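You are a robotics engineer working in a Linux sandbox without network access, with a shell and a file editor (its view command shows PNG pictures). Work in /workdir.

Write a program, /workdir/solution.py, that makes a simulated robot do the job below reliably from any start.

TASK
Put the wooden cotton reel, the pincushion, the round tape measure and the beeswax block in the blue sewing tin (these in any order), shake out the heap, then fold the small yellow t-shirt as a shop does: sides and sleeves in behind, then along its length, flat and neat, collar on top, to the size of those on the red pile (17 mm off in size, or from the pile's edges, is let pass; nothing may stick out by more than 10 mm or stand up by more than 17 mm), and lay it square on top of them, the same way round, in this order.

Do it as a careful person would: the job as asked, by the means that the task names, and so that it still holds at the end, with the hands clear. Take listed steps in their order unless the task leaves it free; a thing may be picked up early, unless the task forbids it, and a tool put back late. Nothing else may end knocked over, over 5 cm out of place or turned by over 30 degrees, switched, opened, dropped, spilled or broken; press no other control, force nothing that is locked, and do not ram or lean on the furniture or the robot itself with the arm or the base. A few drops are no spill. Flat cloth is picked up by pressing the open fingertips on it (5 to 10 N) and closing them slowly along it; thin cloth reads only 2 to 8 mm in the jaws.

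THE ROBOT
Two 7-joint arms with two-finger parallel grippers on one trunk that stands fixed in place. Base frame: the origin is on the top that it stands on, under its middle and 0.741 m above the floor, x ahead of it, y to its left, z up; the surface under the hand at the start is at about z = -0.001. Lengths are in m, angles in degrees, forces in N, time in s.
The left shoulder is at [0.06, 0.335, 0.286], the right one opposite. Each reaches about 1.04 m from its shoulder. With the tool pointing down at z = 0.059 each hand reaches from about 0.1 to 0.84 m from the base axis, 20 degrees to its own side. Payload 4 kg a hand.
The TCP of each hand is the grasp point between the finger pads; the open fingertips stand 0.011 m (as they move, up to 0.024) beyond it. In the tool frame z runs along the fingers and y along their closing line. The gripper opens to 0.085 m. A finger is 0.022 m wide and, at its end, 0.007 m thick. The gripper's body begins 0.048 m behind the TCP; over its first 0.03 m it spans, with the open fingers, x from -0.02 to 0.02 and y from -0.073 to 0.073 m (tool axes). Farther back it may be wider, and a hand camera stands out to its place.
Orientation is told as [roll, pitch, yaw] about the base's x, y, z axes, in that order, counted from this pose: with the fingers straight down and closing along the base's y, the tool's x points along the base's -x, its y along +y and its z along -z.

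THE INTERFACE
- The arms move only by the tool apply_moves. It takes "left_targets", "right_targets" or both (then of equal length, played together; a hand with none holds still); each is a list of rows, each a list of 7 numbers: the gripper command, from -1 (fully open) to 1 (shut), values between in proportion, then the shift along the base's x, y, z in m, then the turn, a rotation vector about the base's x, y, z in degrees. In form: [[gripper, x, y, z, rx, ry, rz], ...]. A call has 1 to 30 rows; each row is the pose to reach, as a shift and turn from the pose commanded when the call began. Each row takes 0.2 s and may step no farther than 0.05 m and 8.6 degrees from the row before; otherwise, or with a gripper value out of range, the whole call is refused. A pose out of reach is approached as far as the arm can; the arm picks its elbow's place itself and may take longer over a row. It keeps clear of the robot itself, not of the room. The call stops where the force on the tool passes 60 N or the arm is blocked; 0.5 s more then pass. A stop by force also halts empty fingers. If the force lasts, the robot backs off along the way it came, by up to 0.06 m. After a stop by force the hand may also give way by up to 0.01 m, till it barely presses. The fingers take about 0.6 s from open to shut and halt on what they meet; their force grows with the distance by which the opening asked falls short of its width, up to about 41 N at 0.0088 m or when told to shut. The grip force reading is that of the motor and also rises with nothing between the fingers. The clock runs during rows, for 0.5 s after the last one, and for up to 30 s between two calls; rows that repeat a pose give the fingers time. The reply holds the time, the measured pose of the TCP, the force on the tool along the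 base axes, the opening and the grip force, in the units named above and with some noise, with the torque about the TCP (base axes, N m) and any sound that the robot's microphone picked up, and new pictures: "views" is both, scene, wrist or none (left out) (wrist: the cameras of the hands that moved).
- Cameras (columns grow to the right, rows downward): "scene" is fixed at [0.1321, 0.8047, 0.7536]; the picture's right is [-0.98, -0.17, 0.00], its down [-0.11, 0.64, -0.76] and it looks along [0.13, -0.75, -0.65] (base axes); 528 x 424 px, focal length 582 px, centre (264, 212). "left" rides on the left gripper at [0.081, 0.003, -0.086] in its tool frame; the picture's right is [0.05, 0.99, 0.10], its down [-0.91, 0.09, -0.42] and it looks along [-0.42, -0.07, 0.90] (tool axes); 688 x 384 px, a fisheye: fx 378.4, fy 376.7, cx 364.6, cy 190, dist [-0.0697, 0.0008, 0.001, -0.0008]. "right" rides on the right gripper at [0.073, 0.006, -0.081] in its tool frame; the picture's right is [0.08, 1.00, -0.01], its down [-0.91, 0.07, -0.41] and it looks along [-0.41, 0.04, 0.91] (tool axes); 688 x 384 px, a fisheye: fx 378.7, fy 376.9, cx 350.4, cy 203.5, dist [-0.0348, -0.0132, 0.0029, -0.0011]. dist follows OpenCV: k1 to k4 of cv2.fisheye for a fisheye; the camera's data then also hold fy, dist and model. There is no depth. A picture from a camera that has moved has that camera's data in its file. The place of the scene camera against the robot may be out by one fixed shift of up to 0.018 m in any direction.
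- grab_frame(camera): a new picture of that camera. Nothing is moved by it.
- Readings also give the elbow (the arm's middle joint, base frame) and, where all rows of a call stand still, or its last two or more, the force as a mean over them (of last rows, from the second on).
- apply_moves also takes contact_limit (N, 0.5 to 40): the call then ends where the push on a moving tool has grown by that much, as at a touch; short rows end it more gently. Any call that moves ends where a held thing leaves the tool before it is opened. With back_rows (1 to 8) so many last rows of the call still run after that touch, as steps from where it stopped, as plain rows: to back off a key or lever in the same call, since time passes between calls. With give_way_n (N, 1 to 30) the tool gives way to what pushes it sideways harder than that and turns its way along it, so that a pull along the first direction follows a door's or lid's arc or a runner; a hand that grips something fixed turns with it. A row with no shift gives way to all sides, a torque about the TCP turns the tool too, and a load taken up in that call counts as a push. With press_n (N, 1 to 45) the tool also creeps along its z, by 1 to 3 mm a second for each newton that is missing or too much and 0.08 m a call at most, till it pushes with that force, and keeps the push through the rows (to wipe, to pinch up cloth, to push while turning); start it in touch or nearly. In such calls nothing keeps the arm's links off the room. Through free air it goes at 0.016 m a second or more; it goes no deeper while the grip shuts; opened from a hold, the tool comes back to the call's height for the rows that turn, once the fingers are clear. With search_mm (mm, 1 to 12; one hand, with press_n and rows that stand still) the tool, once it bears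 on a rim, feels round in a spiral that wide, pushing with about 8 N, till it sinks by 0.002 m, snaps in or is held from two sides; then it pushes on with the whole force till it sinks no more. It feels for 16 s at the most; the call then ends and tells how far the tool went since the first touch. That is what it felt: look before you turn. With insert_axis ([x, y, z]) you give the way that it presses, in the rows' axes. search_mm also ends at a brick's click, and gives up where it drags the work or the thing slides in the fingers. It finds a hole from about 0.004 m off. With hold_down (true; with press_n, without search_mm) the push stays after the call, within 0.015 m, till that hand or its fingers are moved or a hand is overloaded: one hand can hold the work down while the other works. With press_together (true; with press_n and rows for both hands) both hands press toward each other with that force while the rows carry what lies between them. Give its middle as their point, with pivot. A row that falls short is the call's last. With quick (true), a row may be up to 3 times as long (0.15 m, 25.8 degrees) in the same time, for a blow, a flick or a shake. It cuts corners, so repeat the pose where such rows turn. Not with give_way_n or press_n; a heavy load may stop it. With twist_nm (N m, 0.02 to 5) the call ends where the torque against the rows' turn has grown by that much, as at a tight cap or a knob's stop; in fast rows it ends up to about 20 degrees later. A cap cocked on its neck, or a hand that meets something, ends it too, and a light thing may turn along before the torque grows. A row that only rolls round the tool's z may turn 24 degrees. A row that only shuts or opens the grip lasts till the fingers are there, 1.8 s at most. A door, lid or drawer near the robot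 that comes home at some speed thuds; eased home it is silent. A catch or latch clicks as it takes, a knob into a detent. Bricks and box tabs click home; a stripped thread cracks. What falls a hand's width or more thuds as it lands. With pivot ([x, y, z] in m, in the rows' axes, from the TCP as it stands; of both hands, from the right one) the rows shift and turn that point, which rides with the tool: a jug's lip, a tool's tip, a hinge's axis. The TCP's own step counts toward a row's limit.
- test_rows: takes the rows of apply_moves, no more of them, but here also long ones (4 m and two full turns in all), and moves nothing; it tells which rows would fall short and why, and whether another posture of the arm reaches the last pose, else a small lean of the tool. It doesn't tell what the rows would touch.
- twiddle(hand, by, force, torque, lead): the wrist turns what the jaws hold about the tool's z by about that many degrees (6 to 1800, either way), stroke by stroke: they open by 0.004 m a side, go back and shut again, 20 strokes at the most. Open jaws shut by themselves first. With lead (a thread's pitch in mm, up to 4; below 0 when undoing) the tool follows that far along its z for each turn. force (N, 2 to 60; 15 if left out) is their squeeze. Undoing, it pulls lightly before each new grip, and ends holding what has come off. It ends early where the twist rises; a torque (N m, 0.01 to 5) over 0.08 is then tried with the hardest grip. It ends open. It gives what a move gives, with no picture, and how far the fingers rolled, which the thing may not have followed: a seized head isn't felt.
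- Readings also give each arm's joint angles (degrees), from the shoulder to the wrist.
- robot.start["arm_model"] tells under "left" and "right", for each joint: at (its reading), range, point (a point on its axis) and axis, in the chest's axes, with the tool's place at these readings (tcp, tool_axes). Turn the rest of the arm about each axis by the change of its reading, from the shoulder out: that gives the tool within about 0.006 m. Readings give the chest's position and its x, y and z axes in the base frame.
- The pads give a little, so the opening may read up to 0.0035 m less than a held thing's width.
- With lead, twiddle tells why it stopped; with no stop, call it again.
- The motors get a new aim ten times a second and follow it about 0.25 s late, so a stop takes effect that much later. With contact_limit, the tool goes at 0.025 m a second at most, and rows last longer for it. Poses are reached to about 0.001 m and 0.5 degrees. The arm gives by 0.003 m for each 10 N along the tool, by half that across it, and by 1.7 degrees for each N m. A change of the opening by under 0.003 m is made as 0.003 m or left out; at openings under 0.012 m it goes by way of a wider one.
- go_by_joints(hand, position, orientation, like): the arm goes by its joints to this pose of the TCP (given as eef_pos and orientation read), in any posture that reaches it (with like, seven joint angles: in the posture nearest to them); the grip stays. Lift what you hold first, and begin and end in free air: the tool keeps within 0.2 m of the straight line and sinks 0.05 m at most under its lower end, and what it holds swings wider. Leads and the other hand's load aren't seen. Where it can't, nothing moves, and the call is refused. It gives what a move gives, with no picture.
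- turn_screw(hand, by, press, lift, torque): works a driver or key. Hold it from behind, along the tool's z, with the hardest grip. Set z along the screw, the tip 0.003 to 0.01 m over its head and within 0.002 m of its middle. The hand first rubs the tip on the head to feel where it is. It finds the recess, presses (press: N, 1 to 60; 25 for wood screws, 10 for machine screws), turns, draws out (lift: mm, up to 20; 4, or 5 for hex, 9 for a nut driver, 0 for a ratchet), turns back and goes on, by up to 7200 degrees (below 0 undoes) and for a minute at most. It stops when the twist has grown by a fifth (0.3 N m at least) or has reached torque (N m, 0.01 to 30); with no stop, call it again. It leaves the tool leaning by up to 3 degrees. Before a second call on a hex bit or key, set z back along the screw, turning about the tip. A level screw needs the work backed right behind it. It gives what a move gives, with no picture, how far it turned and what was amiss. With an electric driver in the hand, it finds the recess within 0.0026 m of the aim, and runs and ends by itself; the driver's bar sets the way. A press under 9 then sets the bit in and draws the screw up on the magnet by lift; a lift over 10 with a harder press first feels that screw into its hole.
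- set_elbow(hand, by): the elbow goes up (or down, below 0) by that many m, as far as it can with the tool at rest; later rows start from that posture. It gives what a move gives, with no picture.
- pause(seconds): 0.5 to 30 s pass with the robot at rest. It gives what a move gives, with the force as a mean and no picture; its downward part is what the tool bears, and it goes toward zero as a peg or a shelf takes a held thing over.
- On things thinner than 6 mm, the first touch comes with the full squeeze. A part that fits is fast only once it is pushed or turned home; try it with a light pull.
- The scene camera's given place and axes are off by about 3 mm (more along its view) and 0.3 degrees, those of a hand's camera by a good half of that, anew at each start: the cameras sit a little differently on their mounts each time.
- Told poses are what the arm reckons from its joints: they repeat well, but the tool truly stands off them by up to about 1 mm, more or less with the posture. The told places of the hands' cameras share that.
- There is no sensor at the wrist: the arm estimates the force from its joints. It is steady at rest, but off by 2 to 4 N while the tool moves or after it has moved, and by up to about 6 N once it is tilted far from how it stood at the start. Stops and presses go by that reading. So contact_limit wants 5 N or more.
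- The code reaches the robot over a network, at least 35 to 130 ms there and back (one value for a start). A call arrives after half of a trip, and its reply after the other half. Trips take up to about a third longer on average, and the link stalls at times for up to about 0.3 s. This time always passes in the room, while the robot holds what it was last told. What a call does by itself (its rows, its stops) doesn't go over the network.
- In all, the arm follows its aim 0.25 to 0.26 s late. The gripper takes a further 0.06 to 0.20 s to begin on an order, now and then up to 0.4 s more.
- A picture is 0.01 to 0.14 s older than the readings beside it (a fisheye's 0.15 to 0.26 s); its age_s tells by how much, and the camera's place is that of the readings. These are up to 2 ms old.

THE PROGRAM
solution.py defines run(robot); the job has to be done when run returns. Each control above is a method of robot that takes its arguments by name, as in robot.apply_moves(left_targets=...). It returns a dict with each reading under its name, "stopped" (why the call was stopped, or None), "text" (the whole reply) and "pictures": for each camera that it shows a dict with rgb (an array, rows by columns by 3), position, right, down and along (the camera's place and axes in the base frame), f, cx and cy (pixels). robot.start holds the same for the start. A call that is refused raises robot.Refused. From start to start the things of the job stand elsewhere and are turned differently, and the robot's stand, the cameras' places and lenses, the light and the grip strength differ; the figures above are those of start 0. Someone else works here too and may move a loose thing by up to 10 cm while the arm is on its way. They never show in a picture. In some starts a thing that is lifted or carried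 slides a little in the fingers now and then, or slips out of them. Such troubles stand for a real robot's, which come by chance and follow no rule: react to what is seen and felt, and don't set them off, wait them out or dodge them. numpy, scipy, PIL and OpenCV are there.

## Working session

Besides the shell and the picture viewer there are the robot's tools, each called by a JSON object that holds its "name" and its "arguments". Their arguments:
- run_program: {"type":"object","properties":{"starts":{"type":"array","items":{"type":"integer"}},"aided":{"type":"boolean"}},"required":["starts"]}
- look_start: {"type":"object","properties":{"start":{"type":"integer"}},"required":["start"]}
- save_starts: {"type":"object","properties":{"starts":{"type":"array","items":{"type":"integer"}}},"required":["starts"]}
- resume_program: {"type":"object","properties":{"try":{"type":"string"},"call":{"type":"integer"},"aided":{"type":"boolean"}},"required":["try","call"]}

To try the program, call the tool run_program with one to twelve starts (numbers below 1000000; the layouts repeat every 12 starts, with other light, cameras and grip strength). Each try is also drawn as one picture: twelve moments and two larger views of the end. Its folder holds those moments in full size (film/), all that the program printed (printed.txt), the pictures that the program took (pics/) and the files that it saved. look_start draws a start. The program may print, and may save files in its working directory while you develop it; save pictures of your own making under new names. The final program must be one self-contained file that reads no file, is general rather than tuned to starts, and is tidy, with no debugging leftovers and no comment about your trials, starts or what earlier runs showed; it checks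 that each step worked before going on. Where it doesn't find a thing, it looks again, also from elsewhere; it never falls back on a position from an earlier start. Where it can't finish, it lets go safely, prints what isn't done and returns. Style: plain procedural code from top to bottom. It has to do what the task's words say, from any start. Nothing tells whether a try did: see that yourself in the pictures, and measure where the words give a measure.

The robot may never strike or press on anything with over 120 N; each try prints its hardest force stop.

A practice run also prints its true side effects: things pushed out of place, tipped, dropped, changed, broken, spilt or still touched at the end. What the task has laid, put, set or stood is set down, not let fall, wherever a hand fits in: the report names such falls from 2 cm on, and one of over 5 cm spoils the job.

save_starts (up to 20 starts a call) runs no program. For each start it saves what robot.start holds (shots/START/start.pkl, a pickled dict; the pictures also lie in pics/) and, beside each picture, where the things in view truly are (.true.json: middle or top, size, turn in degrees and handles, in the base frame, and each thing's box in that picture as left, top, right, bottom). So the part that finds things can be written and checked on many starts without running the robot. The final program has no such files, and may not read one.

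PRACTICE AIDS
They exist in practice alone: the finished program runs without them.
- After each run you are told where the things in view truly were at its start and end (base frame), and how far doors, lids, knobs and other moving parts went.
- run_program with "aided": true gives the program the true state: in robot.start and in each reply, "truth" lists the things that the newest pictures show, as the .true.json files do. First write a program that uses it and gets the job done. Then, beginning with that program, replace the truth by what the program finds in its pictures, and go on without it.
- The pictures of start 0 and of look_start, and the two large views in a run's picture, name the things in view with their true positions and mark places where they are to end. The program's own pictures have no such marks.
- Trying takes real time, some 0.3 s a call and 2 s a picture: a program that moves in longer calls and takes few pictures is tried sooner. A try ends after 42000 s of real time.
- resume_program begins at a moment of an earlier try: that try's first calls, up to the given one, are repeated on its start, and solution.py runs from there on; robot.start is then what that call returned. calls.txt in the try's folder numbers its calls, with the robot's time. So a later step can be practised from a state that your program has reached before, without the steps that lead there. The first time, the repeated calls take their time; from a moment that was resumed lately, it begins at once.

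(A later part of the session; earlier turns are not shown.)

```bash
cd /workdir && cat dev/e_cloth.py
```

```text
# ---------------------------------------------------------------- handling cloth

SIDE = {'left': 1, 'right': -1}
WIDTH = 0.175                       # of the folded shirt
DIAGONAL = 0.455                    # from a held sleeve to the held far corner of the hem

# The shirt's outline on the folding place: laid down by a sleeve and the far corner of the hem, and lying open.
ACROSS = np.array([(-124, 262), (-146, 184), (-110, 160), (-130, -236), (-112, -252), (-54, -184), (76, -100), (96, -142),
                   (172, -130), (180, -26), (154, 102), (86, 190), (-20, 240)]) / 1000
OPEN = np.array([(-200, -160), (45, -162), (35, -200), (110, -245), (175, -175), (222, -55), (222, 55), (175, 175),
                 (110, 245), (35, 200), (45, 162), (-200, 160)]) / 1000
STRIP = np.clip(OPEN, [-1, -WIDTH / 2], [1, WIDTH / 2])


def cloth_map(pictures, frame, height):
    """Where the pictures show yellow cloth round a frame, and where they show the table at all."""
    yellow, known = from_above(pictures, yellowness, frame, REACH, height)
    yellow *= free_room(out_of(frame, grid(REACH, CELL)), but='pile') > 0
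    return cv2.morphologyEx((yellow > 0.22).astype(np.uint8), cv2.MORPH_OPEN, disc(3)), known


def see_cloth(frame, points, height=0.004, heights=(0.42, 0.52, 0.6), rounds=3):
    """The outline of the yellow cloth in a frame, from pictures of these points and of where it goes on beyond them."""
    pictures = []
    for _ in range(rounds):
        pictures += view(points, heights, enough=0.95)
        st['pictures'], (st['cloth'], known) = pictures, cloth_map(pictures, frame, height)
        outline = outline_of(st['cloth'])
        if outline is None or area(outline) < 0.002:
            outline, points = None, patch(frame, (-0.3, -0.3), (0.3, 0.3))
            continue
        unseen = ~known & (cv2.dilate(filled(outline).astype(np.uint8), disc(3)) > 0)
        if unseen.sum() < 25:
            break
        points = out_of(frame, grid(REACH, CELL)[~known & (cv2.dilate(unseen.astype(np.uint8), disc(15)) > 0)][::20], height)
    if outline is None:
        raise Failed('the yellow shirt is not to be seen')
    return outline


def print_shows(outline):
    """Whether the newest map shows the shirt's print, which is on its front."""
    inner = cv2.erode(filled(outline).astype(np.uint8), disc(15))
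    return (inner > st['cloth']).sum() * CELL ** 2 > 0.0006


def walk(outline, index, distance):
    """The place on an outline that lies this far on from one of its points, and the way out there."""
    smooth = ndimage.gaussian_filter1d(np.roll(outline, -index, 0), 3, axis=0, mode='wrap')
    run = np.cumsum(length(np.diff(smooth, axis=0, prepend=smooth[:1])))
    k = np.abs(run - distance % run[-1]).argmin()
    along = unit(smooth[(k + 10) % len(smooth)] - smooth[k - 10])
    return smooth[k], np.array([along[1], -along[0]])


def footing(place, out, cloth, inner=0.0, outer=0.04):
    """The nearest place on the cloth from which the fingers, so far in and out of it, stand on one level."""
    shifts = lattice((-0.036, -0.036), (0.036, 0.036), 19)
    under = placed(np.insert(place[:2] + shifts, 2, out, axis=1), lattice((-inner - 0.011, -0.015), (outer + 0.011, 0.015)))
    steps = sum(np.ptp(np.sign(beside(st[name], size, under)), axis=1) for name, size in (('board', BOARD), ('pile', PILE)))
    depths = np.array([cv2.pointPolygonTest(cloth[:, :2].astype(np.float32), point, True) for point in place[:2] + shifts])
    return place + np.r_[shifts[(length(shifts) + 0.1 * steps + (depths < min(0.016, depths[len(depths) // 2]))).argmin()], 0]


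def plan_pinch(spots, then={}, gap=0.04, sweep=1.0):
    """A plan to pinch up cloth at spots (place, bearing of the outer finger) and go on by the waypoints `then`.

    With a sweep of 1 the inner finger stays at the place while the outer one comes to it.
    """
    paths, shifts = {}, {}
    for hand, (place, out) in spots.items():
        shifts[hand], axes = sweep * gap / 2 * heading(out), tool(out + 90)
        middle = place + shifts[hand]
        middle[2] += level(patch(np.r_[middle[:2], out], (-gap / 2 - 0.008, -0.012), (gap / 2 + 0.008, 0.012)))
        paths[hand] = [(middle + up * UP, axes, slack) for up, slack in ((0.13, 46), (0.05, -35), (0, -35))] + then.get(hand, [])
    return dict(plan_either_way(paths, gap), gap=gap, shifts=shifts)


def pinch(best):
    """Pinch as planned, a little farther in where the jaws stay empty, and give the waypoints that are to follow."""
    begin(best)
    empty = best['path']
    for deeper in (0, 0.4, 0.8):
        inward = {hand: -deeper * best['shifts'][hand] for hand in empty}
        move({hand: [(path[1][0] + inward[hand], path[1][1], best['gap']), (path[2][0] + inward[hand] + 0.008 * UP, path[2][1])]
              for hand, path in empty.items()})
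        parts = np.r_[0, 0, 0, np.linspace(0, 1, 7)]
        rows = {hand + '_targets': [[grip_value(best['gap'] * (1 - part)), *(-part * best['shifts'][hand]), 0, 0, 0] for part in parts]
                for hand in empty}
        command('apply_moves', **rows, press_n=8)
        st['gap'].update(dict.fromkeys(empty, 0.0))
        empty = {hand: path for hand, path in empty.items() if jaw(hand) < 0.0008}
        expect(all(jaw(hand) < 0.017 for hand in best['path']), 'the fingers hold more than cloth')
        if not empty:
            return {hand: path[3:] for hand, path in best['path'].items()}
        move({hand: [(pose(hand)[0] + 0.012 * UP,), (None, None, 0.025)] for hand in empty})
    raise Failed('the fingers find no cloth')


def kept(moved):
    if not moved:
        raise Failed('the cloth left a hand')


def release():
    """Lower whatever the hands hold, open them and go clear."""
    hands = [hand for hand in HANDS if holds(hand)]
    low = {hand: at(pose(hand)[0], level(pose(hand)[0]) + 0.05) for hand in hands}
    if any(pose(hand)[0][2] > low[hand][2] for hand in hands):
        with contextlib.suppress(Failed):
            carry({hand: [(np.minimum(low[hand], pose(hand)[0]), upright(hand), 86)] for hand in hands})
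    if hands:
        with contextlib.suppress(Failed):
            move({hand: [(None, None, 0.035)] for hand in hands})
            carry({hand: [(pose(hand)[0] + 0.12 * UP, upright(hand), 46)] for hand in hands})


def abreast(frame, width, stations, axes):
    """Waypoints for both hands side by side over a frame: (forward, height, lean allowed) each."""
    return {hand: [(out_of(frame, (x, SIDE[hand] * width / 2), height), axes[hand], slack) for x, height, slack in stations]
            for hand in HANDS}


def shake():
    swing = 0.035 * heading(st['place'][2])
    paths = {hand: [(pose(hand)[0] + f * swing, upright(hand), 60) for f in (1, 1, -1, -1, 1, 1, 0)] for hand in HANDS}
    kept(carry(paths, pace=0.1, rest=3, quick=True))


def plan_tip(hand, frame, outline, tip, deep, closings, then=((0.0, 0.37, 60), (0.17, 0.29, 60), (-0.11, 0.04, 46))):
    """A plan to pinch the cloth a little way in from a tip of its outline, with the closing line turned from it by one of some angles."""
    inward = unit(outline[length(outline - tip) < 0.05].mean(0) - tip)
    place, cloth, gap = out_of(frame, tip + deep * inward), out_of(frame, outline), 0.02 + deep
    return cheapest((plan_pinch({hand: (footing(place, closing, cloth, gap / 2, gap / 2), closing)},
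                                abreast(st['across'], DIAGONAL, then, dict.fromkeys(HANDS, tool(closing + 90))), gap, sweep=0)
                     for closing in frame[2] + bearing(inward) + np.array(closings)), BARRED)


def take_tip(frame, outline, tip):
    """Take a tip of the cloth with the left hand; where that is out of its reach, the right hand draws it nearer first."""
    deep, closings = 0.035 if level(out_of(frame, outline)) == PILE[2] else 0.018, (0, 45, -45, 90)
    best = plan_tip('left', frame, outline, tip, deep, closings)
    if best['cost'] >= BARRED:
        pinch(plan_tip('right', frame, outline, tip, deep, closings, then=()))
        frame, (start, _), axes = st['place'], pose('right'), upright('right')
        carry({'right': [(start + 0.12 * UP, axes, 60), (at(frame, 0.12), axes, 60)]})
        release()
        outline = see_cloth(frame, patch(frame, (-0.12, -0.12), (0.12, 0.12)), 0.01, rounds=1)
        best = plan_tip('left', frame, outline, outline[length(outline).argmin()], 0.018, closings)
    pinch(best)


def take_tail():
    """Let the shirt hang from the left hand, lay its lowest part on the table and take its tip with the right hand."""
    place, axes = st['place'], upright('left')
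    path = [(pose('left')[0] + 0.1 * UP, axes, 46), (out_of(place, (-0.07, -0.1), 0.57), axes, 86),
            (out_of(place, (-0.08, -0.12), 0.52), axes, 86), (out_of(place, (0.06, 0.24), 0.24), axes, 60)]
    make_way('right', arm_balls('left', plan({'left': path}, True)['q']['left']).reshape(-1, 4))
    kept(carry({'left': path[:2]}, rest=2))
    kept(carry({'left': path[2:]}))
    frame = shifted(np.r_[path[3][0][:2], bearing(path[2][0] - path[3][0])], 0.3)
    outline = see_cloth(frame, patch(frame, (-0.06, -0.13), (0.14, 0.13)), heights=(0.33, 0.42), rounds=1)
    tip = outline[(length(outline - [-0.3, 0]) - 0.35 * outline[:, 1]).argmax()]
    pinch(plan_tip('right', frame, outline, tip, 0.03, (90, 55, 125, 20)))


def lay_across():
    """Stretch the shirt between the hands, shake it out, lay it down and give its outline."""
    axes = {hand: upright(hand) for hand in HANDS}
    raised = abreast(st['across'], DIAGONAL, [(0.0, 0.37, 60)], axes)
    kept(carry({hand: [(pose(hand)[0] + 0.06 * UP, axes[hand], 46)] + raised[hand] for hand in HANDS}))
    shake()
    carry(abreast(st['across'], DIAGONAL - 0.01, [(0.17, 0.31, 60), (0.17, 0.27, 60), (-0.11, 0.02, 35)], axes))
    release()
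    return see_cloth(st['across'], patch(st['across'], (-0.1, -0.2), (0.2, 0.2)), 0.008, rounds=2)


def plan_shoulders(outline):
    """A plan to take the shoulders of a shirt that lies across, let it hang and lay it open."""
    place, spots = st['across'], {}
    cuff = (outline @ [0.8, -0.6]).argmax()
    for hand in HANDS:
        point, out = walk(outline, cuff, 0.29 + SIDE[hand] * (0.072 + P['wide'][hand]))
        ways = [(footing(out_of(place, point - 0.028 * out), way, out_of(place, outline)), way)
                for way in place[2] + bearing(out) + np.array([0, 25, -25, 45, -45])]
        spots[hand] = cheapest((dict(plan_pinch({hand: way}), way=way) for way in ways), 15)['way']
    stations = [(0.03, 0.15, 60), (-0.1, 0.42, 60), *[(-0.23, 0.41, 60)] * 3, (-0.22, 0.36, 60), (-0.12, 0.3, 60), (0.15, 0.06, 46), (0.165, 0.008, 35)]
    return plan_pinch(spots, abreast(shifted(st['place'], 0, 0.01), 0.12 + 0.9 * sum(P['wide'].values()), stations, dict.fromkeys(HANDS, tool(place[2] + 90))))


def edge(outline, xs, side):
    """How far an outline reaches to one side at these places along it."""
    level = np.abs(outline[:, 0] - np.asarray(xs)[..., None]) < 1.5 * CELL
    return side * np.where(level, side * outline[:, 1], -1).max(-1)


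def lined_up(frame, outline):
    """A frame along the shirt's middle with its origin half a shirt from the hem, and the outline in it."""
    for _ in range(3):
        hem = np.median(edge(outline[:, ::-1], np.linspace(-0.06, 0.06, 7), -1))
        xs = hem + np.linspace(0.06, 0.18, 7)
        slope, offset = np.polyfit(xs, (edge(outline, xs, 1) + edge(outline, xs, -1)) / 2, 1)
        shift = np.array([hem + 0.2, offset + slope * (hem + 0.2), np.degrees(np.arctan(slope))])
        frame, outline = shifted(frame, *shift), into(shift, outline)
    return frame, outline


def arc(start, reach, skew, out, end, lean, aside):
    """Waypoints that turn held cloth over a line `reach` inward of it, leave it `end` above the surface and go clear."""
    line, path = start - reach * heading(out), []
    end += level(patch(np.r_[line[:2], out], (-reach - 0.03, -0.02), (-reach + 0.03, 0.02)))
    for angle in range(30, 181, 30):
        part = angle / 180
        across, up, _ = [reach - 0.004 * part, reach, 0] * heading(angle)
        path.append((line + across * heading(out) + (0.003 + 0.85 * up + end * part) * UP + min(1, 2 * part) * aside,
                     tool(out + 90 + skew * (1 - P['mirror'] * part), lean * max(0, 1.5 * part - 0.5), out), 46))
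    away = path[-1][0] - 0.03 * heading(out)
    return path + [(away + up * UP, *path[-1][1:]) for up in (0.02, 0.1)]


def plan_fold(cloth, grips, out, end, gap, lean, stretch=0.0):
    """A plan to pinch cloth at two grips (place, distance from the fold, skew of the jaws) and fold it over."""
    places = [footing(place, out + skew, cloth, outer=gap) for place, _, skew in grips]
    grips = [(place, reach + (place - wanted) @ heading(out), skew) for place, (wanted, reach, skew) in zip(places, grips)]
    middle = (grips[0][0] + grips[1][0]) / 2
    order = sorted((HANDS, HANDS[::-1]), key=lambda hands: sum(length(grip[0] - shoulder(hand)) ** 2 for hand, grip in zip(hands, grips)))
    return cheapest((plan_pinch({hand: (place, out + skew) for hand, (place, _, skew) in zip(hands, grips)},
                                {hand: arc(*grip, out, end, lean, stretch * unit(grip[0] - middle)) for hand, grip in zip(hands, grips)}, gap)
                     for hands in order), 20)


def plan_side(frame, outline, side, line):
    """A plan to fold a side in by its hem and its sleeve."""
    sleeve = np.arange(0.03, 0.14, 0.004)
    cuff = sleeve[(ndimage.uniform_filter1d(side * edge(outline, sleeve, side), 7) + P['high'] * sleeve).argmax()]

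    hem = np.median(edge(outline[:, ::-1], side * np.linspace(0.1, 0.13, 5), -1))

    def grip(x, deep, more, skew=0):
        y = edge(outline, max(x, hem + 0.035), side) - side * deep
        return out_of(frame, (x, y)), side * (y - line) + more, side * skew

    return cheapest((plan_fold(out_of(frame, outline), [grip(hem + 0.04 - skew / 4000, 0.024, P['more'][0], skew), grip(cuff, deep, P['more'][1])], frame[2] + 90 * side, 0.012, 0.04, 30)
                     for skew, deep in ((0, 0.024), (35, 0.024), (0, 0.045), (55, 0.024), (80, 0.024), (35, 0.06))), 60)


def plan_length(frame, outline):
    """A plan to fold the collar end over the hem end by the shoulders."""
    ys = np.array(P['ys']) + (edge(outline, 0.1, 1) + edge(outline, 0.1, -1)) / 2
    xs, line = edge(outline[:, ::-1], ys, 1), outline[:, 0].max() - PILE[0] - 0.007
    return cheapest((plan_fold(out_of(frame, outline), [(out_of(frame, (x, y), 0.003), x - line, skew) for x, y, skew in zip(xs - deep, ys, skews)],
                               frame[2], 0.015, gap, 10, P['stretch'])
                     for skews in ((0, 0), (0, 35), (-35, 0)) for deep, gap in ((P['deep'], P['deep'] + 0.01), (0.035, 0.036))), 60)


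def lead_cloth(best, pace=0.03):
    """Pinch cloth, lead it as planned and open the fingers on the last two steps; give the place that it got to."""
    then = pinch(best)
    arrived = move({hand: path[:-2] for hand, path in then.items()}, pace)
    end = np.mean([pose(hand)[0] for hand in then], 0)
    if arrived:
        move({hand: [(None, None, 0.025)] + path[-2:] for hand, path in then.items()}, 0.02)
    release()
    return end


def packet_of(frame, outline):
    """The frame of a folded shirt (x toward the collar, as about in the given frame) and the outline in it."""
    for _ in range(3):
        middle = (outline.min(0) + outline.max(0)) / 2
        xs, ys = middle[0] + np.linspace(-0.085, 0.05, 12), middle[1] + np.linspace(-0.07, 0.07, 12)
        left, right, fold = edge(outline, xs, 1), edge(outline, xs, -1), edge(outline[:, ::-1], ys, -1)
        slope = (np.polyfit(xs, left, 1)[0] + np.polyfit(xs, right, 1)[0] - np.polyfit(ys, fold, 1)[0]) / 3
        shift = np.array([(np.median(fold) + outline[:, 0].max()) / 2, np.median(left + right) / 2, np.degrees(np.arctan(slope))])
        frame, outline = shifted(frame, *shift), into(shift, outline)
    return frame, outline
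```

```bash
cd /workdir && cat dev/f_pile.py dev/g_job.py dev/y_params.py dev/e_main.py dev/b.sh
```

```text
# ---------------------------------------------------------------- onto the pile

GRIP_DEPTH = 0.02                   # how far in from its edge the folded shirt is pinched
PRESS_DEPTH = 0.036                 # and how far in it is pressed to be slid
AXLE = 0.044                        # how far behind its middle it turns when it is trailed
BODY = (0.2, 0.176)                 # a folded shirt without its collar
CORNERS = np.array([(1, 1), (-1, 1), (-1, -1), (1, -1)]) * PILE[:2] / 2
RIM = np.linspace(CORNERS, np.roll(CORNERS, 1, 0), 5, endpoint=False).reshape(-1, 2)


def see_pile():
    """Find the frame of the pile's top shirt, with x toward its collar and away from its print."""
    pictures = view(patch(st['pile'], (-0.14, -0.12), (0.14, 0.12), PILE[2]), (0.4, 0.48))
    frame, score = find(pictures, 'pile', st['pile'], 0.12)
    expect(score > SURE, 'the red pile is not to be seen')
    red, cells = from_above(pictures, redness, frame, 0.14, 0.034)[0], grid(0.14, CELL)
    inner = (np.abs(cells) < 0.07).all(2)
    red = red > 0.45 * np.median(red[inner])
    if cells[inner & ~red][:, 0].sum() > 0:
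        frame, red = shifted(frame, 0, 0, 180), red[::-1, ::-1]
    exact = packet_of(frame, outline_of(red))[0]
    st['pile'][:] = exact if length(exact[:2] - frame[:2]) < 0.015 and abs(exact[2] - frame[2]) < 4 else frame


def off_body(frame, points):
    return beside(shifted(frame, -0.009), BODY, points)


def follow_pile():
    """Correct the frame of the pile's top shirt by what the newest pictures show of it beside the yellow one."""
    red, known = from_above(st['pictures'], redness, st['pile'], 0.2, 0.036)
    yellow = from_above(st['pictures'], yellowness, st['pile'], 0.2, 0.036)[0] > 0.22
    votes = np.where(red > 0.6, 1, -1) * (known & ~ndimage.binary_dilation(yellow, disc(3)) & (grid(0.2, CELL)[..., 0] < 0.06))
    shifts = np.array([np.insert(grid(0.05, CELL), 2, yaw, axis=2) for yaw in range(-12, 13)])
    bodies = [off_body(np.array([0, 0, yaw]), grid(0.15, CELL)) < 0 for yaw in shifts[:, 0, 0, 2]]
    scores = [cv2.matchTemplate(votes.astype(np.float32), body.astype(np.float32), cv2.TM_CCORR) for body in bodies]
    st['pile'][:] = shifted(st['pile'], *shifts.reshape(-1, 3)[(scores - length(shifts * [1500, 1500, 3])).argmax()])


def see_packet(near):
    height = level(near) + 0.012
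    outline = see_cloth(near, patch(near, (-0.14, -0.12), (0.14, 0.12), height), height, (0.4, 0.48))
    expect(print_shows(outline), 'the front of the shirt is not on top')
    rough = max((np.r_[outline.mean(0), yaw] for yaw in range(-40, 41, 5)), key=lambda frame: _overlap(into(frame, outline), CORNERS))
    packet, outline = packet_of(shifted(near, *rough), into(rough, outline))
    expect(overlap(outline, CORNERS) > 0.8, 'the folded shirt is out of shape')
    return packet, outline


def fold_edge(outline):
    return np.median(edge(outline[:, ::-1], np.linspace(-0.06, 0.06, 7), -1))


def routes(packet, goal):
    """The frames along many routes on which the shirt, drawn by its fold, follows like a trailer to the goal.

    Each is made of a straight, a bend, a straight, a bend and a straight; a radius above zero bends to the left.
    """
    radii = np.outer((1, -1), (0.07, 0.095, 0.125, 0.17, 0.25)).ravel()
    lead, first, second, last = np.transpose([*itertools.product(np.arange(0, 0.25, 0.04), radii, radii, (0, 0.03, 0.08, 0.15, 0.22, 0.3))])
    yaw = packet[2] + 180
    between = out_of(goal, np.c_[AXLE + last, -second]) - out_of(packet, np.c_[AXLE - lead, -first])
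    slant = np.arcsin(np.clip((second - first) / length(between), -1, 1))
    across = bearing(between) - np.degrees(slant)
    bends = [np.abs(radius) * np.radians(np.sign(radius) * angle % 360) for radius, angle in ((first, across - yaw), (second, goal[2] + 180 - across))]
    legs = [(lead, np.inf), (bends[0], first), (length(between) * np.cos(slant), np.inf), (bends[1], second), (last, np.inf)]
    left, place = np.linspace(0, sum(long for long, _ in legs), 40), out_of(packet, (AXLE, 0))
    for long, radius in legs:
        part = np.clip(left, 0, long)
        angle = np.degrees(part / radius)
        left, place, yaw = left - long, place + (part * np.sinc(angle / 360))[..., None] * heading(yaw + angle / 2), yaw + angle
    return np.dstack([(place + AXLE * heading(yaw))[..., :2], yaw - 180])[:, np.abs(slant) < 1.5]


def best_route(packet):
    """The frames along a short, smooth route with room round it that brings the fold onto the pile; where room is short, askew."""
    def ending(askew):
        fold = shifted(st['pile'], max(P['short'], abs(askew) / 400) - PILE[0] / 2, -askew / 2000, askew)
        frames = routes(packet, shifted(fold, PILE[0] / 2))
        swept = placed(frames[1:], RIM)
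        steps, turns = length(np.diff(frames[..., :2], axis=0)), np.radians(np.diff(frames[..., 2], axis=0))
        near = np.clip(1 - beside(st['pile'], PILE, swept).min(2) / 0.06, 0.0, 2.5)
        room = free_room(swept, but='pile').min(2)
        crowded = lack(room, 0.025, 0.002) + lack(room, 0.005, 0.0005)
        costs = (steps * (10 + 20 * near + crowded) + turns ** 2 / steps * (0.1 + 8 * near + (turns / steps / 12) ** 4)).sum(0)
        return {'cost': costs.min() + 2 * abs(askew), 'frames': frames[:, costs.argmin()]}

    return cheapest(map(ending, (0, 15, -15, 30, -30, 45, -45, 60, -60)), 120)['frames']


def plan_transfer(packet, outline):
    """A plan to drag the folded shirt low along the best route, lifting its fold only over the pile's edge."""
    frames, grip = best_route(packet), np.array([(fold_edge(outline) + GRIP_DEPTH, 0)])
    places = placed(frames, grip)[:, 0]
    run = np.cumsum(length(np.diff(places, axis=0, prepend=places[:1])))
    fold = beside(st['pile'], PILE, placed(frames, grip + np.outer((-0.08, 0, 0.08), (0, 1))))
    first, rim = (run[off > -0.005].max(initial=0) for off in (fold.min(1), fold[:, 1]))
    nodes = np.linspace(0, run[-1], 2 + int(run[-1] / 0.04))
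    heights = np.interp(nodes, [first - 0.12, first - 0.035, min(rim + 0.015, run[-1] - 0.05), run[-1]], [0.035, 0.1, 0.1, PILE[2] + 0.02])
    frames = np.column_stack([np.interp(nodes, run, column) for column in frames.T])
    places, outs = placed(frames, grip)[:, 0], frames[:, 2] + 180
    path = [(at(place, height), tool(angle + 90), 58) for place, height, angle in zip(places, heights, outs)]
    end, axes, _ = path.pop()
    path += [(end + far * heading(outs[-1]) + up * UP, axes, 35) for far, up in ((0, 0), (0, -0.008), (0.035, 0.004), (0.035, 0.1))]
    best = cheapest(plan_pinch({hand: (at(places[0], 0.004), outs[0])}, {hand: path[1:]}, 2 * GRIP_DEPTH) for hand in HANDS)
    return dict(best, frames=frames, grips=places)


def sliding_spot(frames, outline):
    """Where by the fold to press so that both open fingers stay over the pile in all these frames, and how far within it."""
    spots = np.c_[np.full(15, fold_edge(outline) + PRESS_DEPTH), np.linspace(-0.035, 0.035, 15)]
    within = np.min([-off_body(st['pile'], placed(frames, spots + [0, side * 0.046])) for side in (-1, 1)], (0, 1))
    best = (lack(within, 0.015, 0.002) + 50 * np.abs(spots[:, 1] - (frames[-1, 2] - frames[0, 2]) / 600)).argmin()
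    return spots[best], within[best]


def lower_open(start, end):
    """Lower an open hand to a frame (x, y, yaw, height) from which it can go on to another; give the hand and its further waypoints."""
    def planned(lean, hand):
        path = [(at(frame, frame[3] + up), tool(frame[2], lean, frame[2]), slack)
                for frame, up, slack in ((start, 0.1, 16), (start, 0.04, 0), (start, 0, 0), (end, 0, 0), (end, 0.1, 16))]
        best = plan_either_way({hand: path}, WIDEST)
        return dict(best, cost=best['cost'] + abs(lean) / 2)

    best = cheapest(itertools.starmap(planned, itertools.product((0, 15, -15, 28, -28, 40, -40), HANDS)), 25)
    begin(best)
    (hand, path), = best['path'].items()
    move({hand: [(*path[0], WIDEST), path[1], path[2]]})
    return hand, path[3:]


def slide(frames, spot):
    """Press the open fingertips on a spot of the folded shirt and slide it through these frames."""
    start, end = (np.r_[out_of(frame, spot)[:2], frame[2], PILE[2] + 0.002] for frame in frames[[0, -1]])
    hand, path = lower_open(start, end)
    rows = [[-1, *(out_of(frame, spot) - at(start)), 0, 0, frame[2] - frames[0, 2]] for frame in frames]
    command('apply_moves', **{hand + '_targets': rows[:1] * 4 + rows + rows[-1:] * 2}, press_n=P['push'])
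    with contextlib.suppress(Failed):
        move({hand: [(pose(hand)[0] + 0.02 * UP,)]})
    move({hand: path[-1:]})


def push_back(home):
    """Push the pile's top shirt, with what lies on it, by its fold back to where it lay."""
    drawn, behind = into(home, st['pile'])[0], shifted(home, -(PILE[0] + FINGER) / 2)
    box = st['boxes'].pop('pile')
    try:
        hand, path = lower_open(np.r_[shifted(behind, drawn - 0.02), 0.029], np.r_[behind, 0.029])
        move({hand: path[:-1]}, 0.008)
        move({hand: [(tip - 0.015 * heading(home[2]), axes) for tip, axes in path[-2:]]})
    finally:
        st['boxes']['pile'] = box
    st['pile'][:] = shifted(st['pile'], -drawn)


def edges_off(packet, outline):
    """How far each of the folded shirt's four edges lies out beyond the pile's."""
    points = into(st['pile'], out_of(packet, outline))
    return np.r_[points.max(0), -points.min(0)] - np.tile(PILE[:2], 2) / 2


def lay_on_pile(packet, outline):
    """Draw the folded shirt's fold onto the pile, then slide the shirt square by smaller and smaller steps."""
    see_pile()
    home = st['pile'].copy()
    for attempt in range(10):
        off, swing = into(st['pile'], packet), wrap(st['pile'][2] - packet[2])
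        miss = length(off) + abs(swing) / 500
        if miss < 0.008 + 0.001 * attempt:
            break
        goal = shifted(st['pile'], np.clip(off[0] - 0.01, 0, 0.025) if miss > 0.05 else 0)
        frames = np.linspace(packet, np.r_[goal[:2], packet[2] + swing], int(np.clip(miss / 0.005, 5, 24)))
        spot, within = sliding_spot(frames, outline)
        if within < 0.004 and off[0] > 0.05 or beside(st['pile'], PILE, packet) > 0.1:
            best = plan_transfer(packet, outline)
            frames = best['frames'][:length(best['grips'] - lead_cloth(best, 0.025)[:2]).argmin() + 1]
        elif off[0] < 0.045 and into(home, st['pile'])[0] < -0.009 and attempt < 5:
            with contextlib.suppress(Failed):
                push_back(home)
        else:
            slide(frames, spot)
        packet, outline = see_packet(frames[-1])
        follow_pile()
    expect(np.abs(edges_off(packet, outline)).max() < P['final'], 'the shirt does not lie square on the pile')


# ---------------------------------------------------------------- the job

def best_frame(frames, costs, judge, good, apart):
    """The best of some frames by their rough costs, together with what a closer look by `judge` adds."""
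    tried = []
    while len(tried) < 20 and len(frames) and min(tried, default=(np.inf,))[0] > costs.min() + good + 5 * len(tried):
        frame = frames[costs.argmin()]
        tried.append((costs.min() + judge(frame), *frame))
        different = length(frames[:, :2] - frame[:2]) + 0.002 * np.abs(frames[:, 2] - frame[2]) > apart
        frames, costs = frames[different], costs[different]
    expect(tried, 'there is no room on the table')
    return np.array(min(tried)[1:])


def reach_cost(hand, places, x, y, *outs):
    """A rough cost for a hand to pinch at a spot, best with the first of these bearings, for each of many folding places."""
    leans, outs = np.radians([0, 16, -16, 25, -25, 35, -35])[:, None, None, None], np.array(outs)[:, None]
    tips = np.c_[placed(places, np.array([(x, y)]))[:, 0], np.zeros(len(places))]
    span = length(tips + (TIP + WRIST) * (np.sin(leans) * heading(places[:, 2] + outs + 90) + np.cos(leans) * UP) - shoulder(hand))
    costs = lack(span, 0.28, 0.015) + lack(-span, -0.68, 0.012) + lack(-span, -0.712, 0.001) + 6 * leans[..., 0] ** 2
    costs += np.abs(outs - outs[0]) / 3 + lack(length(tips[:, :2] - shoulder(hand)[:2]), 0.27, 0.008)
    return costs.min((0, 1)) + lack(np.abs(beside(st['board'], BOARD, tips)), 0.048, 0.009)


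def pinching_cost(places, first, second):
    """The same for both hands at two spots."""
    return np.minimum(*(reach_cost('left', places, *a) + reach_cost('right', places, *b) for a, b in ((first, second), (second, first))))


def folding_cost(place):
    st['place'], cost = place, plan_length(shifted(place, 0.012), outline_of(filled(STRIP)))['cost']
    for side in (-1, 1):
        cost += plan_side(place, outline_of(filled(OPEN)), side, side * WIDTH / 2)['cost'] if cost < BARRED else BARRED
    return cost


def opening_cost(across):
    st['across'] = across
    return plan_shoulders(outline_of(filled(ACROSS)))['cost']


def choose_place():
    """Choose where to fold, with room for the open shirt and its edges in reach, and where to lay it across first."""
    places = np.array([shifted(st['table'], along, out, yaw - 90) for along in np.arange(0.25, TABLE[0] - 0.25, 0.015)
                       for out in np.arange(0.25, 0.5, 0.015) for yaw in range(-40, 41, 10)])
    places = places[free_room(placed(places, RIM - [0.13, 0]), but='pile').min(1) > 0]
    room = free_room(placed(places, outline_of(filled(OPEN))[::20])).min(1)
    places, room = places[room > 0], room[room > 0]
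    costs = lack(room, 0.035, 0.006) + lack(free_room(placed(places, OPEN[[3, 5, 6, 8]])), 0.085, 0.012).sum(1)
    costs += (places[:, 2] / 20) ** 2 + ((places[:, 2] + 90 - st['table'][2]) / 15) ** 2
    costs += pinching_cost(places, (0.2, 0.07, 0, 35), (0.2, -0.07, 0, -35))
    for side in (-1, 1):
        costs += pinching_cost(places, (-0.16, 0.16 * side, 90 * side, 125 * side, 170 * side), (0.11, 0.24 * side, 90 * side))
    st['place'] = best_frame(places, costs, folding_cost, 40, 0.03)
    shifts = lattice((-0.08, -0.06), (0.08, 0.06), 13)
    places = np.array([shifted(st['place'], *shift) for shift in shifts])
    costs = lack(free_room(placed(places, ACROSS)).min(1), 0.06, 0.008) + (length(shifts) / 0.03) ** 2
    st['across'] = best_frame(places, costs + pinching_cost(places, (-0.058, 0.235, 82, 57), (0.17, -0.008, 12, -13)), opening_cost, 30, 0.025)


def see_heap():
    """Search the table for the yellow shirt, and give a frame at it and its outline."""
    for frame in [st['place'], st['pile']] + [shifted(st['table'], along, 0.4) for along in (0.35, 1.1)]:
        with contextlib.suppress(Failed):
            outline = see_cloth(frame, patch(frame, (-0.3, -0.15), (0, 0.15)), 0.01)
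            middle = shifted(frame, *outline.mean(0))
            if level(middle) < PILE[2] and np.abs(outline).max() < REACH - 0.01:
                return frame, outline
            return middle, see_cloth(middle, patch(middle, (-0.15, -0.15), (0.15, 0.15)), level(middle) + 0.01)
    raise Failed('the yellow shirt is not to be seen')


def parking_cost(goal):
    """What it costs to take the tin to a place and back, and to fold while it stands there."""
    cost = 2 * plan_tin(st['tin'], goal)['cost'] + 2 * plan_tin(goal, st['tin'])['cost']
    if cost < BARRED:
        st['boxes']['tin'] = (goal, (*TIN[:2], TIN_FULL))
        cost += folding_cost(st['place'])
        del st['boxes']['tin']
    return cost


def parking_place(heap):
    """A place for the tin that is out of the way of the folding and of the way from there to the pile."""
    home = st['tin']
    goals = np.array([np.r_[shifted(st['table'], along, out)[:2], home[2] + wrap(st['table'][2] + yaw - home[2], 180)]
                      for along in np.arange(0.1, TABLE[0], 0.025) for out in np.arange(0.09, TABLE[1], 0.025) for yaw in (0, 45, 90, 135)])
    goals = goals[free_room(placed(goals, footprint(TIN))).min(1) > 0.008]
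    swept = placed(np.linspace(home, goals, 14)[1:], footprint(TIN, 5))
    room = np.minimum(free_room(swept), beside(*heap, swept)).min((0, 2))
    frames = best_route(shifted(st['place'], -0.13, 0, 180))
    busy = [(st['place'], (0.47, 0.52)), (st['board'], BOARD)] + [(frame, PILE) for frame in frames[::2]]
    clear = np.min([beside(*box, swept[-1]).min(1) for box in busy], 0)
    costs = lack(room, 0.02, 0.004) + lack(clear, 0.07, 0.012) + 5 * length(goals[:, :2] - home[:2]) + np.abs(goals[:, 2] - home[2]) / 60
    walls = placed(np.linspace(home, goals, 8), np.array([(TIN[0] / 2, 0), (-TIN[0] / 2, 0)]))
    spans = np.array([length(walls - shoulder(hand)[:2]) for hand in HANDS])
    costs += (lack(spans, 0.25, 0.01) + lack(-spans, -0.66, 0.005) + lack(into(st['table'], walls).min(-1), 0.1, 0.01)).max(1).min((0, 2))
    return best_frame(goals, costs, parking_cost, 30 + folding_cost(st['place']), 0.1)


def spread(frame, outline, tip):
    """Pick the shirt up by a tip, shake it out and lay it open, face down; give its frame and outline."""
    take_tip(frame, outline, tip)
    take_tail()
    outline = lay_across()
    expect(overlap(outline, ACROSS) > 0.82, 'the shirt is still tangled')
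    expect(not print_shows(outline), 'the shirt lies face up')
    move(pinch(plan_shoulders(outline)))
    release()
    outline = see_cloth(st['place'], patch(st['place'], (-0.21, -0.22), (0.22, 0.22)))
    expect(not print_shows(outline), 'the shirt lies face up')
    frame, outline = lined_up(st['place'], outline)
    expect(overlap(outline, OPEN) > 0.88, 'the shirt does not lie open')
    return frame, outline


def fold(frame, outline):
    """Fold the open shirt's sides in and its collar end over; give the frame and outline of the folded shirt."""
    xs, line = np.linspace(-0.17, 0.13, 13), -WIDTH / 2
    for side in (-1, 1):
        lead_cloth(plan_side(frame, outline, side, line))
        outline = see_cloth(frame, patch(frame, (-0.21, -0.11), (0.23, 0.17 - 0.06 * side)), 0.01)
        expect(np.abs(edge(outline, xs, side) - line).max() < 0.025, 'a side is not folded in straight')
        line = np.median(edge(outline, xs, side)) + WIDTH
    lead_cloth(plan_length(frame, outline))
    return see_packet(shifted(frame, -0.13, 0, 180))


def sleeve_tip(frame, outline):
    """The tip to start again by: the sleeve that brings the shirt face down if it can be told, else the right end."""
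    places, face_up = out_of(frame, outline), int(print_shows(outline))
    for where, shape, cuffs in (('across', ACROSS, (0, 8)), ('across', ACROSS * [1, -1], (8, 0)), ('place', OPEN, (8, 3))):
        if overlap(into(st[where], places), shape) > 0.78:
            return outline[length(into(st[where], places) - 1.2 * shape[cuffs[face_up]]).argmin()]
    return outline[(length(outline - outline.mean(0)) - into(st['place'], places) @ [0.1, 0.3]).argmax()]


def put_shirt_away(frame, outline):
    tip = outline[(length(outline - outline.mean(0)) - 0.2 * length(outline - into(frame, st['board']))).argmax()]
    for _ in range(P['tries']):
        try:
            return lay_on_pile(*fold(*spread(frame, outline, tip)))
        except Failed as trouble:
            print('Starting again with the shirt:', trouble)
            release()
            frame, outline = see_heap()
            tip = sleeve_tip(frame, outline)
    raise Failed('the shirt could not be folded')


def job():
    survey()
    fill_tin()
    home = st['tin']
    see_pile()
    choose_place()
    frame, outline = see_heap()
    move_tin(parking_place((shifted(frame, *(outline.min(0) + outline.max(0)) / 2), np.ptp(outline, axis=0))))
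    put_shirt_away(frame, outline)
    move_tin(home)
    fill_tin()
P = dict(wide={'left': 0.12, 'right': 0.1}, high=0.15, more=(0.003, 0.005), ys=(-0.068, 0.068), deep=0.04, tries=6, stretch=0.007, push=8, mirror=0, short=0.06, final=0.1)
_overlap = overlap
def main():
    st['table_z'] = -0.004
    variants()
    try: job()
    finally: finish_measure()
def variants():
    n = which()[0]; P.update({16: dict(mirror=1), 28: dict(mirror=2), 0: dict(short=0.13), 2: dict(short=0.13), 4: dict(short=0.13), 9: dict(short=0.13), 3: dict(short=0.13)}.get(n, {})); log('## variant', P, which())
if 'DRY' in globals():
    SEEN = pickle.load(open('/workdir/dev/seen.pkl', 'rb'))
    def survey():
        n, zt = which(); st.update(SEEN[n % 12]); mind_lamp(-0.011); [view(patch(st['table'], (a, 0.1), (a + 0.675, 0.68), 0.04), heights=(0.45, 0.55, 0.62), most=2, enough=0.88) for a in (0.05, 0.725)]; feel_table(); st['table_z'] = {31: -0.01, 23: -0.01}.get(n, zt); mind_lamp(st['table_z'])
    def see_things(): see_tin(st['board']); st['things'] = {}
    def fill_tin(): see_things()
    def see_tin(near): st['tin'] = near if near is not st['board'] else st['tin']; view(patch(near, (-0.14, -0.11), (0.14, 0.11), 0.02), (0.36, 0.42), enough=0.9)
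    def place_tin(*a): return True
    def follow_pile(): st['pile'][:] = shifted(st['pile'], -0.02 * (len(FAKE['see_packet']) == 1))
    def see_pile(): view(patch(st['pile'], (-0.14, -0.12), (0.14, 0.12), PILE[2]), (0.4, 0.48))
    FAKE = dict(take_tail=[np.array([[-50, 50], [-50, -50], [60, 0]]) / 1000], lay_across=[ACROSS], spread=[OPEN], fold=[np.clip(OPEN, [-1, -0.092], 1), np.clip(OPEN, [-1, -0.092], [1, 0.092])], see_packet=[CORNERS, CORNERS + [0, 0.012], CORNERS])
    def print_shows(o): return len(FAKE['see_packet']) < 3
    def see_cloth(frame, points, height=0.004, heights=(0.42, 0.52, 0.6), rounds=3):
        who = traceback.extract_stack()[-3].name
        o = into(frame, out_of(np.r_[st['heap'], st['table'][2] - 65], [(0.125, 0), (0, 0.08), (-0.09, 0.04), (-0.09, -0.04), (0, -0.08)]))
        if FAKE.get(who): o = FAKE[who].pop(0)
        elif who == 'see_packet': o = into(frame, out_of(st['pile'], CORNERS))
        view(points, heights, enough=0.95); return outline_of(filled(o))
_lay = lay_on_pile
def lay_on_pile(*a):
    _lay(*a); log('## laid')
    if which()[0] in (1, 5, 6, 11) and not P.get('forced') and 'DRY' not in globals(): P['forced'] = 1; raise Failed('forced')
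traced('survey', lambda r: (st['table'], st['table_z'])); traced('fill_tin'); traced('see_pile', lambda r: st['pile']); traced('choose_place', lambda r: (into(st['table'], st['place']), st['place'][2] - st['table'][2] + 90, into(st['place'], st['across'])))
traced('move_tin', lambda r: st['tin']); traced('spread'); traced('see_packet', lambda r: (into(st['pile'], r[0]), round(wrap(r[0][2] - st['pile'][2])), np.ptp(r[1], axis=0), edges_off(*r))); traced('follow_pile', lambda r: st['pile']); traced('push_back'); traced('slide'); traced('sliding_spot', lambda r: r); traced('best_route', lambda r: st.update(route=r))
traced('see_cloth'); traced('see_things', lambda r: np.array(list(st['things'].values())).ravel())
#!/bin/bash
cd /workdir; python3 dev/mk.py dev/a_motion.py dev/b_vision.py dev/c_room.py dev/d_things.py dev/e_cloth.py dev/f_pile.py dev/g_job.py dev/y_params.py dev/z_dev.py dev/z_exp.py dev/e.py
export OMP_NUM_THREADS=1
[ $# -gt 0 ] && printf '%s\n' "$@" | xargs -P 2 -I{} sh -c 'python3 dev/fake.py $(echo {} | tr , " ") >/dev/null'
for s in "$@"; do f=/tmp/dry${s%%,*}/out.txt; echo -n "$s: "; grep -oE " t [0-9.]+" $f | tail -1 | tr '\n' ' '; grep -E "^cost|^[A-Za-z]*Error|^Failed|Starting|line .* in " $f | sed 's/|.*//; s/ *File.*py", line [0-9]* *, in//' | tr '\n' ';' | cut -c1-420; echo; done
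```

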